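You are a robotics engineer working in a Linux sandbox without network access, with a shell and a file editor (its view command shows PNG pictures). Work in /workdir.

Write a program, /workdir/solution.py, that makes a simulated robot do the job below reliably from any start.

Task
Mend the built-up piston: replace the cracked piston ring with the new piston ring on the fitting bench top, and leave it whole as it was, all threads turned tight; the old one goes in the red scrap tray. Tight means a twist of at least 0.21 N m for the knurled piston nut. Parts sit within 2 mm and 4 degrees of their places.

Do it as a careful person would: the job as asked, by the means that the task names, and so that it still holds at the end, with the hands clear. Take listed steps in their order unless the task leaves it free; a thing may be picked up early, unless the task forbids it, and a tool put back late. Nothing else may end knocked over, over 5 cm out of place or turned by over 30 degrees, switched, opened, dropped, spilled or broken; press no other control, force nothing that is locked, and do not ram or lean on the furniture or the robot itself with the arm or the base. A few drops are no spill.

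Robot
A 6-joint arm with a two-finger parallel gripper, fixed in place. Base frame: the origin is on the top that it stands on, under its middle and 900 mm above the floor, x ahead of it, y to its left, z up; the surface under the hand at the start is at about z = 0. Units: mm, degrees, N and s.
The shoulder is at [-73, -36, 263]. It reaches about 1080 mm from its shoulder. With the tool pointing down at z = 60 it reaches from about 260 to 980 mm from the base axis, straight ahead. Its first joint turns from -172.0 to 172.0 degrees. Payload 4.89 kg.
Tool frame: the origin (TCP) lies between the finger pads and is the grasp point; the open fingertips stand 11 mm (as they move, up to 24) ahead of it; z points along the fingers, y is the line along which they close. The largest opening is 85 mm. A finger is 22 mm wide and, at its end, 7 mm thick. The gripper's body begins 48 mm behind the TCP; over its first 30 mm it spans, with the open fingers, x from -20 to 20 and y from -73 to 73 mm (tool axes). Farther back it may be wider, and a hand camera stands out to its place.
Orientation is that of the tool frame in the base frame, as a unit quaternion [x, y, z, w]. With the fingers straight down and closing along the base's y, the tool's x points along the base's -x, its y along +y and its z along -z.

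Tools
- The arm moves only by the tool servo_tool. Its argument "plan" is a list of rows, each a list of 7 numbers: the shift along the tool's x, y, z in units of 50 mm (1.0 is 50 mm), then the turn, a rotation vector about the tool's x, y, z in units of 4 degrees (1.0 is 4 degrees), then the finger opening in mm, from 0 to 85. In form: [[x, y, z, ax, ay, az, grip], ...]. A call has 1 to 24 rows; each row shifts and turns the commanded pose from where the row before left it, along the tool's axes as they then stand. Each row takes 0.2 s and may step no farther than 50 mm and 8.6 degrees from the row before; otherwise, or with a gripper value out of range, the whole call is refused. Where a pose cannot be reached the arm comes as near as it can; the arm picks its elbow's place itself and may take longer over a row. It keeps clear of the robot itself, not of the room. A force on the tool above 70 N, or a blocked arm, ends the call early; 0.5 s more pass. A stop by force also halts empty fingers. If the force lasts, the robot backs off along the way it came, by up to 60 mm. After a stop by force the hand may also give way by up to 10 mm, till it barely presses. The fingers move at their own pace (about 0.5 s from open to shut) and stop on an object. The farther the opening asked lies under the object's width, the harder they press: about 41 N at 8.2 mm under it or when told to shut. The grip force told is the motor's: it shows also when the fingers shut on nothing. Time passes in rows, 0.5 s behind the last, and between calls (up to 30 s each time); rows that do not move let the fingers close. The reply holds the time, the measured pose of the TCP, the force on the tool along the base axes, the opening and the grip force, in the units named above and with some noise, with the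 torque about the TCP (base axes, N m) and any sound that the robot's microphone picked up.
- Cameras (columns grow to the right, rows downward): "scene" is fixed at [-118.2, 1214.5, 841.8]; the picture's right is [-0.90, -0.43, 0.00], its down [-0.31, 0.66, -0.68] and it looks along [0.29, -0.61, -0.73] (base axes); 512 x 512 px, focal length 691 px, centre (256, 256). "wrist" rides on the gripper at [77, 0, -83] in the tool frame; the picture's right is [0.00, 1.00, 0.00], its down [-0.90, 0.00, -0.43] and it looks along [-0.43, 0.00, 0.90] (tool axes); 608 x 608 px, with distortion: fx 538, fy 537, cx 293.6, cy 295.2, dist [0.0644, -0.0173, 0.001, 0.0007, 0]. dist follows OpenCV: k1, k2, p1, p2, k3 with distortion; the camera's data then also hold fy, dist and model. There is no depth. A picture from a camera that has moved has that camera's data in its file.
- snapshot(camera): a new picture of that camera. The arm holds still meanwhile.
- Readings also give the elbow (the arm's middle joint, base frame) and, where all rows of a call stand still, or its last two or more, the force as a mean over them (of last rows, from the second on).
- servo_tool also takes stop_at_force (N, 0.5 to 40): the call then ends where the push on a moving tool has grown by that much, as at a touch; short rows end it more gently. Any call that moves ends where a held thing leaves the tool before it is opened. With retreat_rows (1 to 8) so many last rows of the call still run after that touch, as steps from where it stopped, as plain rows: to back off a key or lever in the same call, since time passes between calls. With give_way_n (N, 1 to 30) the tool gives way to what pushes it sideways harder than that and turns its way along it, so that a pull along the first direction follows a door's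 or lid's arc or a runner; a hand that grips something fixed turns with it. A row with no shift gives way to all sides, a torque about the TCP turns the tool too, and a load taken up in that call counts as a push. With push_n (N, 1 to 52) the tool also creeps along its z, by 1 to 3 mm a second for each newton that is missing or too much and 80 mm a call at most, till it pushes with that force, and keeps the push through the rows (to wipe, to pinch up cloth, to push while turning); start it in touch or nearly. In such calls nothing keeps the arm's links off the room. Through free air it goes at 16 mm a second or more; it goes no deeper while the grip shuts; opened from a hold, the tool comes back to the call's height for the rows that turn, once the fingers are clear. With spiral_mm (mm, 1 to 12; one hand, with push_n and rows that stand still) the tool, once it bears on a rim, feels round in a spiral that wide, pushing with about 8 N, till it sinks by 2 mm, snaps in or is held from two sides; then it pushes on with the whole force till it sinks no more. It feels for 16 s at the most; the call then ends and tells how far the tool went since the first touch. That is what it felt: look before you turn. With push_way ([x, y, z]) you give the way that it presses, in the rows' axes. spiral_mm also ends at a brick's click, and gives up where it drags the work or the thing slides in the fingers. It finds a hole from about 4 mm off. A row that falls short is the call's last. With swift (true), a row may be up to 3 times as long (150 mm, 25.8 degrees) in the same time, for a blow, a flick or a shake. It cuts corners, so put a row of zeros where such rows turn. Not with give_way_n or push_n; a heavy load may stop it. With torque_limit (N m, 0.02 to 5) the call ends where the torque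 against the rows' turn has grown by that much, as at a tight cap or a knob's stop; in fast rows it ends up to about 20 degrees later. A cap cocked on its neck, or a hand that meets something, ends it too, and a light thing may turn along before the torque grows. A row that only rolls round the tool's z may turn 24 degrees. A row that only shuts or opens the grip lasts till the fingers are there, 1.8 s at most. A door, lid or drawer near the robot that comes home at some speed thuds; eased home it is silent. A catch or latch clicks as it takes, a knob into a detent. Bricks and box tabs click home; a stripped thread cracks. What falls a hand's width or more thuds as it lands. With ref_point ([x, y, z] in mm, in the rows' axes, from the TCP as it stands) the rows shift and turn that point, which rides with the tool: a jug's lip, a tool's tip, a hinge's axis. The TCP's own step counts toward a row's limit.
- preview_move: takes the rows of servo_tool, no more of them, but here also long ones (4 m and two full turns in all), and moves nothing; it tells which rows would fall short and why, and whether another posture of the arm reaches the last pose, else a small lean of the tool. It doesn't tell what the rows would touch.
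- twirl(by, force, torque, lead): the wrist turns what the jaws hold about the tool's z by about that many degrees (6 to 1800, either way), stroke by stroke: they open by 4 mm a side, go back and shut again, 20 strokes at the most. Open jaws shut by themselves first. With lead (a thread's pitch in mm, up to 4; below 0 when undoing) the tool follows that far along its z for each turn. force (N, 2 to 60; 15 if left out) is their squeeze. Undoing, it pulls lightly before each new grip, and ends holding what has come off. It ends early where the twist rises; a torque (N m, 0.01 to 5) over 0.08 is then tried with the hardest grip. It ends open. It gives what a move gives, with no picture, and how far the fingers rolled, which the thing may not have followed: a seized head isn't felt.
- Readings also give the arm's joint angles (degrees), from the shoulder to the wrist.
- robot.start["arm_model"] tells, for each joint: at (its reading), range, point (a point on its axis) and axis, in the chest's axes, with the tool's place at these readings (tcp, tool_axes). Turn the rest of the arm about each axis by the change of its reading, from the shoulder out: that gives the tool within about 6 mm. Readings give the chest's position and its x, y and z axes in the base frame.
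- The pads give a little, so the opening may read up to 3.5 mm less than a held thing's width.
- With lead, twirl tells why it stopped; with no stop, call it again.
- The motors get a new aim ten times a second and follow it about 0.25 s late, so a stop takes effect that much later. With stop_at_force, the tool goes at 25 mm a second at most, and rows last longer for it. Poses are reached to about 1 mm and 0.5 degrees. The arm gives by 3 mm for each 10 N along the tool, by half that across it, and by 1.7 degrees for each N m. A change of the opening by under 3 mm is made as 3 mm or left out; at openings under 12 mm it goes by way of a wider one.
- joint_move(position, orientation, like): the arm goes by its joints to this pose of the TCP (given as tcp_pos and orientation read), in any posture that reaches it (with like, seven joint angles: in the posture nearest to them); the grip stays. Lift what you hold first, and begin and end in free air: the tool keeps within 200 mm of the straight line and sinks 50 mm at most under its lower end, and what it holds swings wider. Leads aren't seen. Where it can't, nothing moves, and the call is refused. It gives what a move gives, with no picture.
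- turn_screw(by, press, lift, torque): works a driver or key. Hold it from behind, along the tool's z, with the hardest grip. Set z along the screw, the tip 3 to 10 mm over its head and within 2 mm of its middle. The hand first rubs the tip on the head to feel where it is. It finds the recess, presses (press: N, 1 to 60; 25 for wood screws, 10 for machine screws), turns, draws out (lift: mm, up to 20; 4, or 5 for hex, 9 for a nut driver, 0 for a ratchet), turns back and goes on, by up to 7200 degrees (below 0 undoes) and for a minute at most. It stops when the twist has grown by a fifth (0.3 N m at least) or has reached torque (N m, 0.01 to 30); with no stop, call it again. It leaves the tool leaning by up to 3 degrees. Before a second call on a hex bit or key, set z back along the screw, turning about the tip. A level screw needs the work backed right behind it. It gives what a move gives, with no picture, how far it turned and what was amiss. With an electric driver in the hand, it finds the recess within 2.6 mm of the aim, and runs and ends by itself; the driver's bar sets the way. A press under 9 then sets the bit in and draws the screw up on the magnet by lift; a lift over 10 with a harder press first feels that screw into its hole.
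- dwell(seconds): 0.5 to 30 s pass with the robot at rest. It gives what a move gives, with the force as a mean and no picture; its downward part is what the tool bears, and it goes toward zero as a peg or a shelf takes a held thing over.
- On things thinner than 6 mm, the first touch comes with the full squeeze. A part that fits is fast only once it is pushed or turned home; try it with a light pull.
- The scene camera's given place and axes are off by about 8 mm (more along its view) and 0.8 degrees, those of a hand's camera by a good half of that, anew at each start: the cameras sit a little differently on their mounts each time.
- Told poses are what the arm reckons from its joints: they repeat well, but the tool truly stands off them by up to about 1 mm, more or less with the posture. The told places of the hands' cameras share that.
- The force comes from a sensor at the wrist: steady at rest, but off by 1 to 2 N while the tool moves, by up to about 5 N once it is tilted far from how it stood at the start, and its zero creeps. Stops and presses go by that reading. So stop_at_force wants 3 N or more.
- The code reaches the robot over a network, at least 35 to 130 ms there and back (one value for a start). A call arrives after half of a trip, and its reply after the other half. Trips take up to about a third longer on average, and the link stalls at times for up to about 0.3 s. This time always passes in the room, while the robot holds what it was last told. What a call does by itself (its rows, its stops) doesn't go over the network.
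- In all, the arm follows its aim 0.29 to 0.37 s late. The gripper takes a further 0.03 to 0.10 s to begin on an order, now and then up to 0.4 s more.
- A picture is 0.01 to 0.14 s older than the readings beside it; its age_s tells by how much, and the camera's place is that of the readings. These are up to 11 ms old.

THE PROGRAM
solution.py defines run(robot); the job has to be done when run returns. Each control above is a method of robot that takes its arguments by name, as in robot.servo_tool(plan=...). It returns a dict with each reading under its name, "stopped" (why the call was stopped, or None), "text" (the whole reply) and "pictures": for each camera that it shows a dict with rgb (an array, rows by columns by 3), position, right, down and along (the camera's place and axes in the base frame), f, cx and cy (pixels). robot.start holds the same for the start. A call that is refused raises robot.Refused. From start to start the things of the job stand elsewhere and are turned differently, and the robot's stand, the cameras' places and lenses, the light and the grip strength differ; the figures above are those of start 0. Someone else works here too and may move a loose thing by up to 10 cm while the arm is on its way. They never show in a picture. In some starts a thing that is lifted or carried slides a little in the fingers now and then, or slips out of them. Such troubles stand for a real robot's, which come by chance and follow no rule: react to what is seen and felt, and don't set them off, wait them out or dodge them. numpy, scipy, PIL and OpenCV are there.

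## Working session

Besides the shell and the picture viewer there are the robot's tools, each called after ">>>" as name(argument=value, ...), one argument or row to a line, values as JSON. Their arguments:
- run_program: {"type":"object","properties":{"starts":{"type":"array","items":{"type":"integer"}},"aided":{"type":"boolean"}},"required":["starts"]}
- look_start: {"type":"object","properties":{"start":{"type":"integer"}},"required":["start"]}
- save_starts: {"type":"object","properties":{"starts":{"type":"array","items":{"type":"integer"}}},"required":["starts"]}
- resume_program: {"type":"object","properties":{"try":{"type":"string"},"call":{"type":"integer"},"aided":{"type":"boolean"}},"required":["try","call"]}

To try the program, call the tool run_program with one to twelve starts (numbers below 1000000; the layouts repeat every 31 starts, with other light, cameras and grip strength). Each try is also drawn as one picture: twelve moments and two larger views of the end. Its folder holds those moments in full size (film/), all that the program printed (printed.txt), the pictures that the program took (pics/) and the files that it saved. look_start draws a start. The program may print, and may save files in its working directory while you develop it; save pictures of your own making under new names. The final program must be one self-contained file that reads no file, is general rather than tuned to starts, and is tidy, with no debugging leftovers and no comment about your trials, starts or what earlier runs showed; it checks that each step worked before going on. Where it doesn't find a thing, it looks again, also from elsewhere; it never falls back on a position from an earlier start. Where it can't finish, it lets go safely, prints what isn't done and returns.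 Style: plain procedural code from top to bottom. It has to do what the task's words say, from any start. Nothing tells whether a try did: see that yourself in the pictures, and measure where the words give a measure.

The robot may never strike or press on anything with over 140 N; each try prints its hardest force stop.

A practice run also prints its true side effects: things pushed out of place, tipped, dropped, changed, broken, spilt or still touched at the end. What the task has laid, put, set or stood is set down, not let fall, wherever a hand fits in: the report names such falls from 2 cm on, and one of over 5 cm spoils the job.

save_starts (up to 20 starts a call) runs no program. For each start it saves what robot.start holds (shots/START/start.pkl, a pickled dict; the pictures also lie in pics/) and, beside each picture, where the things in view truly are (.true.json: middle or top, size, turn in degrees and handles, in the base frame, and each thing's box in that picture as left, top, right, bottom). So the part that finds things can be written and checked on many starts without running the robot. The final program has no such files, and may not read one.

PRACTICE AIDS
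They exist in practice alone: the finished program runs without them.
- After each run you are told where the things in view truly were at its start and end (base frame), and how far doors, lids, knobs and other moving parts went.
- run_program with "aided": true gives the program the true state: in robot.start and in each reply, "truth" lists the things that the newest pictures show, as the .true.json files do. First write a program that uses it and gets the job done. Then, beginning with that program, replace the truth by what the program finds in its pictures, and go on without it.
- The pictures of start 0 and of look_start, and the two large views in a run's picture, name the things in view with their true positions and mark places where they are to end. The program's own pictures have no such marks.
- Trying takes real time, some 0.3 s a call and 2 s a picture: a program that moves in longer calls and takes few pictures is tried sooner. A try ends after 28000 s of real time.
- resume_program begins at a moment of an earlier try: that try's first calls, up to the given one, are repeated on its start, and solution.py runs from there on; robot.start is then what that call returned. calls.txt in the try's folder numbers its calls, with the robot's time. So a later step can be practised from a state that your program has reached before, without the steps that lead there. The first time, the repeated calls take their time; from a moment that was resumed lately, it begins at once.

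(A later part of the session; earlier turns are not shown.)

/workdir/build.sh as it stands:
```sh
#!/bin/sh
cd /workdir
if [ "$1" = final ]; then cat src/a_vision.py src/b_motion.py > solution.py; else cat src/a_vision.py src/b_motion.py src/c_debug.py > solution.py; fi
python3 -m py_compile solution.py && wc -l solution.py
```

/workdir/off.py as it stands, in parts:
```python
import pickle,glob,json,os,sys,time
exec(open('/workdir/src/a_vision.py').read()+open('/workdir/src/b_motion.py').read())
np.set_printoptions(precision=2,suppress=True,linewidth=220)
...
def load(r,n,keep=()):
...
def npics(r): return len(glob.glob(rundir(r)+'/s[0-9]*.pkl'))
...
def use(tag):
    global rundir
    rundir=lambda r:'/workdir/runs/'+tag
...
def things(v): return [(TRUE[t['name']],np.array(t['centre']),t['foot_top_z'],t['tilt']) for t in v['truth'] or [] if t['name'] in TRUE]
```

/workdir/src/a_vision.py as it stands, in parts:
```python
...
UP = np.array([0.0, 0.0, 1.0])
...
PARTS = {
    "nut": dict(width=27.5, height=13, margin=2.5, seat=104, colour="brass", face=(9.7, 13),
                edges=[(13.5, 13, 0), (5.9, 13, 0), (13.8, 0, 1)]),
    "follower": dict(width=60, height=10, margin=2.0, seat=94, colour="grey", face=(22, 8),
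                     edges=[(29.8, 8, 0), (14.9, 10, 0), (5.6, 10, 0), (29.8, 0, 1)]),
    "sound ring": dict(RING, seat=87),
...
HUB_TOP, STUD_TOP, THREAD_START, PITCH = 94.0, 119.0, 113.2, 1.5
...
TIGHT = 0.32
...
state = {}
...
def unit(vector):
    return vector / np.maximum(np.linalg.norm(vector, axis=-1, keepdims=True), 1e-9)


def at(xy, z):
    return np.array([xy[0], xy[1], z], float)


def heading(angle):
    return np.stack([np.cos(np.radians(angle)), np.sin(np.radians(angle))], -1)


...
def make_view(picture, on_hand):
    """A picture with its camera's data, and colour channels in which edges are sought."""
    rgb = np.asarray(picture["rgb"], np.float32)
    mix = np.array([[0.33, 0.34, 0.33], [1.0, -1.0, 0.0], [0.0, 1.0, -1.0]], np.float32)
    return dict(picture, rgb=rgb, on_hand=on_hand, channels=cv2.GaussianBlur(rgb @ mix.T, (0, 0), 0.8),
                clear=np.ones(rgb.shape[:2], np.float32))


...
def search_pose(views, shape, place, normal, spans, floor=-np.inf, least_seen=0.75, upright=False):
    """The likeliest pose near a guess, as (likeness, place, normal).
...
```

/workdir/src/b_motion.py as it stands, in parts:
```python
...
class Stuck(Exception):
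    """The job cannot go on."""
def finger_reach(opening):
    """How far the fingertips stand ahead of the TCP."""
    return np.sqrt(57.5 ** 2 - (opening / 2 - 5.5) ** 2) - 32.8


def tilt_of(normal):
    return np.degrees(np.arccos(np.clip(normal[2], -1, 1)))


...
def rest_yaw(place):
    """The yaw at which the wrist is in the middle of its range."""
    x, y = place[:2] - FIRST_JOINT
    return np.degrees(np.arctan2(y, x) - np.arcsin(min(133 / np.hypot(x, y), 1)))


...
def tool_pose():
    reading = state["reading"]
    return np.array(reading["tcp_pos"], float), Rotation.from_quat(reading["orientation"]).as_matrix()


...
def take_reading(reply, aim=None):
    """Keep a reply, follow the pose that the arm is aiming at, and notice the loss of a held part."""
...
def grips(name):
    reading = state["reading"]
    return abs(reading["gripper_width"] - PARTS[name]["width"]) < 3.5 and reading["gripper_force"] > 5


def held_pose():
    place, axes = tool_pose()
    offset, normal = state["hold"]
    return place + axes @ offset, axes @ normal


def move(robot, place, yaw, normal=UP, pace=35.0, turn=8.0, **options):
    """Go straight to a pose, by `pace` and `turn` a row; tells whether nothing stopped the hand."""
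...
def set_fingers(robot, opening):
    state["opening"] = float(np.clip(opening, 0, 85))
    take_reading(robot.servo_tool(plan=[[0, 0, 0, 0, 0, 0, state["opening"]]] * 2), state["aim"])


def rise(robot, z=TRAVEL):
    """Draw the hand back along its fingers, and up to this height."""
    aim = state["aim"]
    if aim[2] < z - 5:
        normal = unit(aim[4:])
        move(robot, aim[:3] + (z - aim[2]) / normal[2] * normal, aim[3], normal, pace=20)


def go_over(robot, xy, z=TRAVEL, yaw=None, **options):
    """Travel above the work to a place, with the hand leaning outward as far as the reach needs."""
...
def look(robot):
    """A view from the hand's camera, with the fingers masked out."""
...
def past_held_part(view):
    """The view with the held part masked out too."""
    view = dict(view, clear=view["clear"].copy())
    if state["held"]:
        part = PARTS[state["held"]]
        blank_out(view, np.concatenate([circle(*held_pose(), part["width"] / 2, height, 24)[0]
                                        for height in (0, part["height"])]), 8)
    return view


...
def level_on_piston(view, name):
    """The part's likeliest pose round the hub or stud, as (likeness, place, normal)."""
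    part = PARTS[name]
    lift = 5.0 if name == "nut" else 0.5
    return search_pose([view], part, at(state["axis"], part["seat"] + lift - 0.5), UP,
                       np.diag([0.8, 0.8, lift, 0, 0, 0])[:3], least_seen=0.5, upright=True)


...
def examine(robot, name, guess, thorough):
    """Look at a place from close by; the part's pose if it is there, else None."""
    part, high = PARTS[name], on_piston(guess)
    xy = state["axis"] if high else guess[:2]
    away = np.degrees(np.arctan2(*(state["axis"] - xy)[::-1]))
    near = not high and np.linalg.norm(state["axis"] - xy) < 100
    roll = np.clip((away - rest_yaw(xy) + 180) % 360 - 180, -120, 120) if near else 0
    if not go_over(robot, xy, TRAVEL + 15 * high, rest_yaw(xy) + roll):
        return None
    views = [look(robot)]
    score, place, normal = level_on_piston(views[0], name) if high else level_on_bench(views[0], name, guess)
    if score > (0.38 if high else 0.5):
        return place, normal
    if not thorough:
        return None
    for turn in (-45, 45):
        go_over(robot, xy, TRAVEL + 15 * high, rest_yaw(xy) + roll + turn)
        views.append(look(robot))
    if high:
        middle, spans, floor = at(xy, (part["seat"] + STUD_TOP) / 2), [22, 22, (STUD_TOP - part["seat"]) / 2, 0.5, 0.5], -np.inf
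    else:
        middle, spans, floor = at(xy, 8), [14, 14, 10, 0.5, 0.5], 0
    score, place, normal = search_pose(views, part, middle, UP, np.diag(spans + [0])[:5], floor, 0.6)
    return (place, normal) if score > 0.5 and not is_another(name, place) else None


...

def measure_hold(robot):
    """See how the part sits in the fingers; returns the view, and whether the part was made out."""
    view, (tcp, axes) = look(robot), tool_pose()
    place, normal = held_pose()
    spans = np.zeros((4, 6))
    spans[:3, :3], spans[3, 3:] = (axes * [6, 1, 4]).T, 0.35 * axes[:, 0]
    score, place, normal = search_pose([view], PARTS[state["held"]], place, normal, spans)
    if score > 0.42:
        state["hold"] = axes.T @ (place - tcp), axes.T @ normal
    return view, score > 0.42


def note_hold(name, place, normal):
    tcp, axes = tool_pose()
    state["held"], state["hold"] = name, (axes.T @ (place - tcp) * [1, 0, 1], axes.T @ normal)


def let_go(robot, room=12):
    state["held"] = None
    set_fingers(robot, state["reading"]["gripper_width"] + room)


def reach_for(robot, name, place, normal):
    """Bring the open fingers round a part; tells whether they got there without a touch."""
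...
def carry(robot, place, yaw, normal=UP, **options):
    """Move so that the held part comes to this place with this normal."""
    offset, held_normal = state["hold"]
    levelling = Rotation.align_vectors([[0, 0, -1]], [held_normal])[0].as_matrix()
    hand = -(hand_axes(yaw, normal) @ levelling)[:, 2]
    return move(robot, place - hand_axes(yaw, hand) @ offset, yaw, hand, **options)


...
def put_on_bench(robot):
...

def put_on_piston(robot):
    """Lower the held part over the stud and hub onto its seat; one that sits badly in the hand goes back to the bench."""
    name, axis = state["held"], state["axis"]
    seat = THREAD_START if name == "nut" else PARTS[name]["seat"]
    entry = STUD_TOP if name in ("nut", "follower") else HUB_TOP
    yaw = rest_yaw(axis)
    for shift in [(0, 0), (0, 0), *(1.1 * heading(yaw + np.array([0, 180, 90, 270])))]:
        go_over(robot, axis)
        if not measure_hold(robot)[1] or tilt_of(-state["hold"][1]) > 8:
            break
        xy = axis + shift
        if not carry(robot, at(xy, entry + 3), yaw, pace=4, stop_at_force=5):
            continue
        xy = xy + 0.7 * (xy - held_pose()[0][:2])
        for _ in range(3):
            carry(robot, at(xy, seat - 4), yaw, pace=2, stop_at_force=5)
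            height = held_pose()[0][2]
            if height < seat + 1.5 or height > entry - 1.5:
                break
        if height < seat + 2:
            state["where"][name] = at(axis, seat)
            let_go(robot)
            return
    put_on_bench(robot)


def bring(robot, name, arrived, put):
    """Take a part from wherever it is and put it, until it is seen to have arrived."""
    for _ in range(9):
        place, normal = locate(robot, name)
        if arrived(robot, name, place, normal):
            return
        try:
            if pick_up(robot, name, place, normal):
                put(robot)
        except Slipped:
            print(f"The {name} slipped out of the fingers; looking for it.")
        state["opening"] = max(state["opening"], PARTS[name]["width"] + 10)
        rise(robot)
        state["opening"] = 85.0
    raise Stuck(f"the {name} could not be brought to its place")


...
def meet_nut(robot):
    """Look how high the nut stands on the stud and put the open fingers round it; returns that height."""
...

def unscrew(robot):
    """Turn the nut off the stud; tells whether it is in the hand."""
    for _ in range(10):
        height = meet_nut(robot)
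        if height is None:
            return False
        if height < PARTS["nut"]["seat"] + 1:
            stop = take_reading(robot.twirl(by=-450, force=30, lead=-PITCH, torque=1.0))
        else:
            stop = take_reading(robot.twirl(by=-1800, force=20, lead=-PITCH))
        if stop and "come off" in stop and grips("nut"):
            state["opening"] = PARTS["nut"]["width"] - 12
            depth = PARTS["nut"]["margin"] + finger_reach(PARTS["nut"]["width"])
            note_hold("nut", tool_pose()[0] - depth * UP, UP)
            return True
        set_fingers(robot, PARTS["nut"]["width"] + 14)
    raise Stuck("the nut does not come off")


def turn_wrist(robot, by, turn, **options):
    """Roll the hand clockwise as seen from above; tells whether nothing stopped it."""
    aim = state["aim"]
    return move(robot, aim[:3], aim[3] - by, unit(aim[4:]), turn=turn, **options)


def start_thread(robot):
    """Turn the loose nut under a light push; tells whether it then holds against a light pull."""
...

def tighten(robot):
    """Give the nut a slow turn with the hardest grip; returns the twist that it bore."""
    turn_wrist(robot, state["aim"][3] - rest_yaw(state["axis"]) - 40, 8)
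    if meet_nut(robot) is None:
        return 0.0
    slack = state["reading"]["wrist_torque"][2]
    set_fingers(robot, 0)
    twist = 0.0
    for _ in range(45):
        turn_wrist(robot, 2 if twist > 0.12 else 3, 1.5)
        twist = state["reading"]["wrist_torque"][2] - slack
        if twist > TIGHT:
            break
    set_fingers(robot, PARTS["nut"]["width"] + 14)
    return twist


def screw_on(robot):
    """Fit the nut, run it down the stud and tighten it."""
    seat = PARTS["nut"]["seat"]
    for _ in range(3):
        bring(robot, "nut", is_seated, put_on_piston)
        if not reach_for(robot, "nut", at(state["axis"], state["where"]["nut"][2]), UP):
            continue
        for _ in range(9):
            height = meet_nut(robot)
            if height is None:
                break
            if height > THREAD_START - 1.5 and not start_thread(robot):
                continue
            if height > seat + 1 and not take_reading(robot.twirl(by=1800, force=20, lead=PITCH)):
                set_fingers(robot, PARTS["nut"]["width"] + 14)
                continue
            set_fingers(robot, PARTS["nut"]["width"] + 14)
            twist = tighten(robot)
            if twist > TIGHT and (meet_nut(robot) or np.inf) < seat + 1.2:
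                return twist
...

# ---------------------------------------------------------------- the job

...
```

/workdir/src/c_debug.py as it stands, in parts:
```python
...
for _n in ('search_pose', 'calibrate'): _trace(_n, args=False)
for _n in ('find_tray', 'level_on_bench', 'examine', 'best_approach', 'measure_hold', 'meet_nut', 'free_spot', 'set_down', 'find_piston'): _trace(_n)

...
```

```bash
cd /workdir && cp -r src src_010 && python3 - <<'E'
import re
a=open('src/a_vision.py').read(); b=open('src/b_motion.py').read()
def rep(s,old,new):
    assert s.count(old)==1,(s.count(old),old)
    return s.replace(old,new)
a=rep(a,'''    mix = np.array([[0.33, 0.34, 0.33], [1.0, -1.0, 0.0], [0.0, 1.0, -1.0]], np.float32)
    return dict(picture, rgb=rgb, on_hand=on_hand, channels=cv2.GaussianBlur(rgb @ mix.T, (0, 0), 0.8),
                clear=np.ones(rgb.shape[:2], np.float32))''','''    mix = np.array([[0.33, 0.34, 0.33], [1.5, -1.5, 0.0], [0.0, 1.5, -1.5]], np.float32)
    channels = cv2.GaussianBlur(20.4 * np.sqrt(rgb + 8) @ mix.T, (0, 0), 0.8)
    return dict(picture, rgb=rgb, on_hand=on_hand, channels=channels, clear=np.ones(rgb.shape[:2], np.float32))''')
a=rep(a,'edges=[(13.5, 13, 0), (5.9, 13, 0), (13.8, 0, 1)]','edges=[(13.45, 13, 0), (5.9, 13, 0), (13.75, 0, 1)]')
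b=rep(b,'if score > (0.38 if high else 0.5):','if score > 0.48:')
open('src/a_vision.py','w').write(a); open('src/b_motion.py','w').write(b)
E
cat > t10.py <<'E'
from off import *
# nut / follower z and xy fits against truth, on the piston and in hand
for tag in ('010_start0','010_start1','010_start2','010_start3'):
    use(tag); print(tag)
    for n in range(10,npics(0)):
        v=load(0,n); tcp,ax=tool_pose()
        if state['held'] or np.linalg.norm(tcp[:2]-state['axis'])>3: continue
        t=[x for x in things(v) if x[0]=='nut' and np.linalg.norm(x[1][:2]-state['axis'])<3]
        if t:
            s,p,_=level_on_piston(v,'nut'); print('  ',n,tcp[2],'true',t[0][2],'fit %.2f'%s,p-at(state['axis'],0))
E
time python3 t10.py
```

```text
010_start0
   12 169.5 true [104.0, 117.0] fit 0.76 [ -0.12  -0.02 104.86]
   13 130.1 true [104.0, 117.0] fit 0.75 [ -0.53  -1.69 105.84]
   14 135.8 true [108.0, 121.0] fit 0.66 [ -0.57  -1.11 107.64]
   15 138.7 true [111.0, 124.0] fit 0.65 [ -0.84  -1.15 110.65]
   46 169.7 true [113.0, 126.0] fit 0.74 [  0.11   0.25 112.75]
   47 138.6 true [113.0, 126.0] fit 0.73 [  0.27   0.75 112.29]
   48 139.0 true [113.0, 126.0] fit 0.62 [ -1.01  -1.12 112.26]
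   49 135.6 true [108.0, 121.0] fit 0.63 [  0.1   -1.17 107.57]
   50 130.8 true [104.0, 117.0] fit 0.63 [  0.18  -1.82 103.39]
   51 129.7 true [104.0, 117.0] fit 0.64 [  0.12  -0.25 105.02]
   52 131.1 true [104.0, 117.0] fit 0.71 [  0.08  -0.26 103.91]
010_start1
   12 169.8 true [104.0, 117.0] fit 0.80 [ -0.41  -0.19 104.63]
   13 129.5 true [104.0, 117.0] fit 0.66 [ -0.22  -0.11 104.04]
   14 131.7 true [106.0, 119.0] fit 0.62 [ -0.6    0.46 105.27]
   15 134.3 true [108.0, 121.0] fit 0.69 [  0.23   0.8  106.57]
   16 137.4 true [111.0, 124.0] fit 0.60 [ -1.27  -0.62 110.03]
010_start2
   12 169.4 true [104.0, 117.0] fit 0.81 [ -0.44  -0.09 104.42]
   13 130.5 true [104.0, 117.0] fit 0.74 [  0.11  -0.15 103.75]
   14 132.1 true [106.0, 119.0] fit 0.63 [  0.57   0.4  105.3 ]
   15 135.8 true [109.0, 122.0] fit 0.62 [ -0.14   0.57 108.51]
   16 137.6 true [112.0, 125.0] fit 0.61 [ -0.39   0.59 111.42]
   50 170.2 true [113.0, 126.0] fit 0.81 [  0.33  -0.09 112.75]
   51 138.4 true [113.0, 126.0] fit 0.75 [  0.26  -0.19 112.75]
   52 138.6 true [113.0, 126.0] fit 0.60 [ -0.37   0.52 112.23]
   53 134.7 true [108.0, 121.0] fit 0.61 [ -0.84   0.08 107.61]
   54 129.8 true [104.0, 117.0] fit 0.60 [ -0.98   0.13 103.42]
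   55 130.0 true [104.0, 117.0] fit 0.64 [  0.73   0.14 103.45]
   56 130.0 true [104.0, 117.0] fit 0.64 [ -0.18  -0.63 103.32]
010_start3
   12 169.4 true [104.0, 117.0] fit 0.81 [ -0.08   0.22 104.33]
   13 130.9 true [104.0, 117.0] fit 0.76 [  0.37   0.11 103.52]
   14 132.0 true [106.0, 119.0] fit 0.68 [  0.2    0.23 105.67]
   15 135.8 true [110.0, 123.0] fit 0.68 [ -0.52   0.42 109.3 ]
   16 139.5 true [113.0, 126.0] fit 0.64 [ -0.54   0.57 112.63]
   17 139.7 true [113.0, 126.0] fit 0.79 [  0.34  -0.34 112.53]
   18 139.6 true [113.0, 126.0] fit 0.78 [  0.27  -0.3  112.54]
   52 170.4 true [113.0, 126.0] fit 0.82 [  0.31  -0.02 112.79]
   53 138.9 true [113.0, 126.0] fit 0.81 [  0.44   0.01 112.67]
   54 138.6 true [113.0, 126.0] fit 0.65 [ -0.23   0.53 112.4 ]
   55 133.7 true [108.0, 121.0] fit 0.66 [ -0.61  -0.03 107.58]
   56 129.4 true [104.0, 117.0] fit 0.65 [ -0.77  -0.07 103.6 ]
   57 129.8 true [104.0, 117.0] fit 0.66 [  0.47   0.45 103.76]
   58 129.6 true [104.0, 117.0] fit 0.69 [  0.18   0.06 103.98]
real	0m19.851s
user	0m19.597s
sys	0m0.368s
```

```bash
cd /workdir && python3 - <<'E'
b=open('src/b_motion.py').read()
def rep(s,old,new):
    assert s.count(old)==1,(s.count(old),old)
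    return s.replace(old,new)
def between(s,start,end,new):
    i=s.index(start); j=s.index(end,i)
    return s[:i]+new+s[j:]
b=between(b,'def measure_hold','def note_hold','''def measure_hold(robot):
    """See how the part sits in the fingers; returns the view, and whether the part was made out."""
    view, (tcp, axes) = look(robot), tool_pose()
    place, normal = held_pose()
    spans = np.zeros((4, 6))
    spans[:3, :3], spans[3, 3:] = (axes * [7, 1.5, 5]).T, 0.35 * axes[:, 0]
    score, place, normal = search_pose([view], PARTS[state["held"]], place, normal, spans)
    if score > 0.45:
        normal = unit(axes.T @ normal * [1, 0, 1])
        state["hold"] = axes.T @ (place - tcp), normal if tilt_of(-normal) > 1.2 else -UP
    return view, score > 0.45


''')
b=between(b,'def put_on_piston','def bring','''def slide_down(robot, xy, yaw, entry, seat):
    """Lower the held part from above the entry, easing it sideways where it catches; returns the height reached."""
    for count, shift in enumerate([(0, 0), *(0.7 * heading(yaw + np.array([180, 0, 90, 270])))]):
        if count:
            carry(robot, at(xy + shift, held_pose()[0][2] + 2), yaw, pace=1)
        carry(robot, at(xy + shift, seat - 4), yaw, pace=2, stop_at_force=5)
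        height = held_pose()[0][2]
        if not seat + 1.5 < height < entry - 2.5:
            break
    return height


def put_on_piston(robot):
    """Lower the held part over the stud and hub onto its seat; one that sits badly in the hand goes back to the bench."""
    name, axis = state["held"], state["axis"]
    seat = THREAD_START if name == "nut" else PARTS[name]["seat"]
    entry = STUD_TOP if name in ("nut", "follower") else HUB_TOP
    yaw = rest_yaw(axis)
    for shift in [(0, 0), (0, 0), *heading(yaw + np.array([180, 0, 90, 270]))]:
        go_over(robot, axis)
        if not measure_hold(robot)[1] or tilt_of(-state["hold"][1]) > 8:
            break
        xy = axis + shift
        if not carry(robot, at(xy, entry + 3), yaw, pace=4, stop_at_force=5):
            continue
        if slide_down(robot, xy + 0.7 * (xy - held_pose()[0][:2]), yaw, entry, seat) < max(seat + 2, entry - 10):
            state["where"][name] = at(axis, seat)
            let_go(robot)
            return
    put_on_bench(robot)


''')
b=rep(b,'''        state["opening"] = max(state["opening"], PARTS[name]["width"] + 10)
        rise(robot)
''','''        if state["opening"] < PARTS[name]["width"]:
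            set_fingers(robot, PARTS[name]["width"] + 15)
        rise(robot)
''')
b=between(b,'def unscrew','def turn_wrist','''def nut_lifts(robot, force):
    """Pull lightly at the gripped nut; tells whether it came up, and eases the pull where it did not."""
    aim = state["aim"]
    if move(robot, aim[:3] + (2.5 + 0.4 * force) * UP, aim[3], unit(aim[4:]), pace=1, stop_at_force=force):
        return True
    move(robot, aim[:3], aim[3], unit(aim[4:]), pace=1, stop_at_force=force)
    return False


def unscrew(robot):
    """Turn the nut off the stud; tells whether it is in the hand."""
    nut = PARTS["nut"]
    for _ in range(10):
        height = meet_nut(robot)
        if height is None:
            return False
        off = False
        if height > THREAD_START - 1.2:
            set_fingers(robot, nut["width"] - 12)
            off = nut_lifts(robot, 10)
        if not off:
            by = np.clip((THREAD_START + 1 - height) / PITCH * 360, 360, 900)
            off = "come off" in (take_reading(robot.twirl(by=-float(by), force=25, lead=-PITCH, torque=1.0)) or "")
        if off and grips("nut"):
            state["opening"] = nut["width"] - 12
            note_hold("nut", tool_pose()[0] - (nut["margin"] + finger_reach(nut["width"])) * UP, UP)
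            return True
        set_fingers(robot, nut["width"] + 14)
    raise Stuck("the nut does not come off")


''')
b=rep(b,'''    aim = state["aim"]
    holds = not move(robot, aim[:3] + 4.5 * UP, aim[3], unit(aim[4:]), pace=1, stop_at_force=5)
    if not holds:
        move(robot, aim[:3] - UP, aim[3], unit(aim[4:]), pace=1, stop_at_force=4)
    set_fingers''','''    aim = state["aim"]
    holds = not nut_lifts(robot, 5)
    if not holds:
        move(robot, aim[:3], aim[3], unit(aim[4:]), pace=1, stop_at_force=4)
    set_fingers''')
b=between(b,'def tighten','# ---------------------------------------------------------------- the job','''def tighten(robot):
    """Give the nut a slow turn with the hardest grip; returns the twist that it bore."""
    turn_wrist(robot, state["aim"][3] - rest_yaw(state["axis"]) - 60, 8)
    if meet_nut(robot) is None:
        return 0.0
    slack = np.mean([robot.dwell(seconds=0.5)["wrist_torque"][2] for _ in range(3)])
    set_fingers(robot, 0)
    twists = [0.0] * 3
    while np.mean(twists[-3:]) < TIGHT and len(twists) < 55:
        turn_wrist(robot, 2 if twists[-1] > 0.12 else 3, 1.5)
        twists.append(state["reading"]["wrist_torque"][2] - slack)
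    set_fingers(robot, PARTS["nut"]["width"] + 14)
    return np.mean(twists[-3:])


def screw_on(robot):
    """Fit the nut, run it down the stud and tighten it."""
    nut = PARTS["nut"]
    for _ in range(3):
        bring(robot, "nut", is_seated, put_on_piston)
        if not reach_for(robot, "nut", at(state["axis"], state["where"]["nut"][2]), UP):
            continue
        for _ in range(10):
            height = meet_nut(robot)
            if height is None:
                break
            if height > THREAD_START - 3 and not start_thread(robot):
                continue
            down = height < nut["seat"] + 0.5 or take_reading(robot.twirl(by=1800, force=20, lead=PITCH))
            set_fingers(robot, nut["width"] + 14)
            if down and tighten(robot) >= TIGHT and (meet_nut(robot) or np.inf) < nut["seat"] + 2:
                return
    raise Stuck("the nut could not be tightened on its seat")


''')
b=rep(b,'''        if state["held"]:
            aim = state["aim"]
            move(robot, at(aim, 10), aim[3], unit(aim[4:]), pace=5, stop_at_force=4)
''','''        if state["held"]:
            state["held"], aim = None, state["aim"]
            move(robot, at(aim, 15), aim[3], unit(aim[4:]), pace=5, stop_at_force=4)
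''')
open('src/b_motion.py','w').write(b)
c=open('src/c_debug.py').read()
c=c.replace("'set_down', 'find_piston')","'set_down', 'find_piston', 'slide_down', 'nut_lifts')")
open('src/c_debug.py','w').write(c)
E
./build.sh
```

```text
1113 solution.py
```

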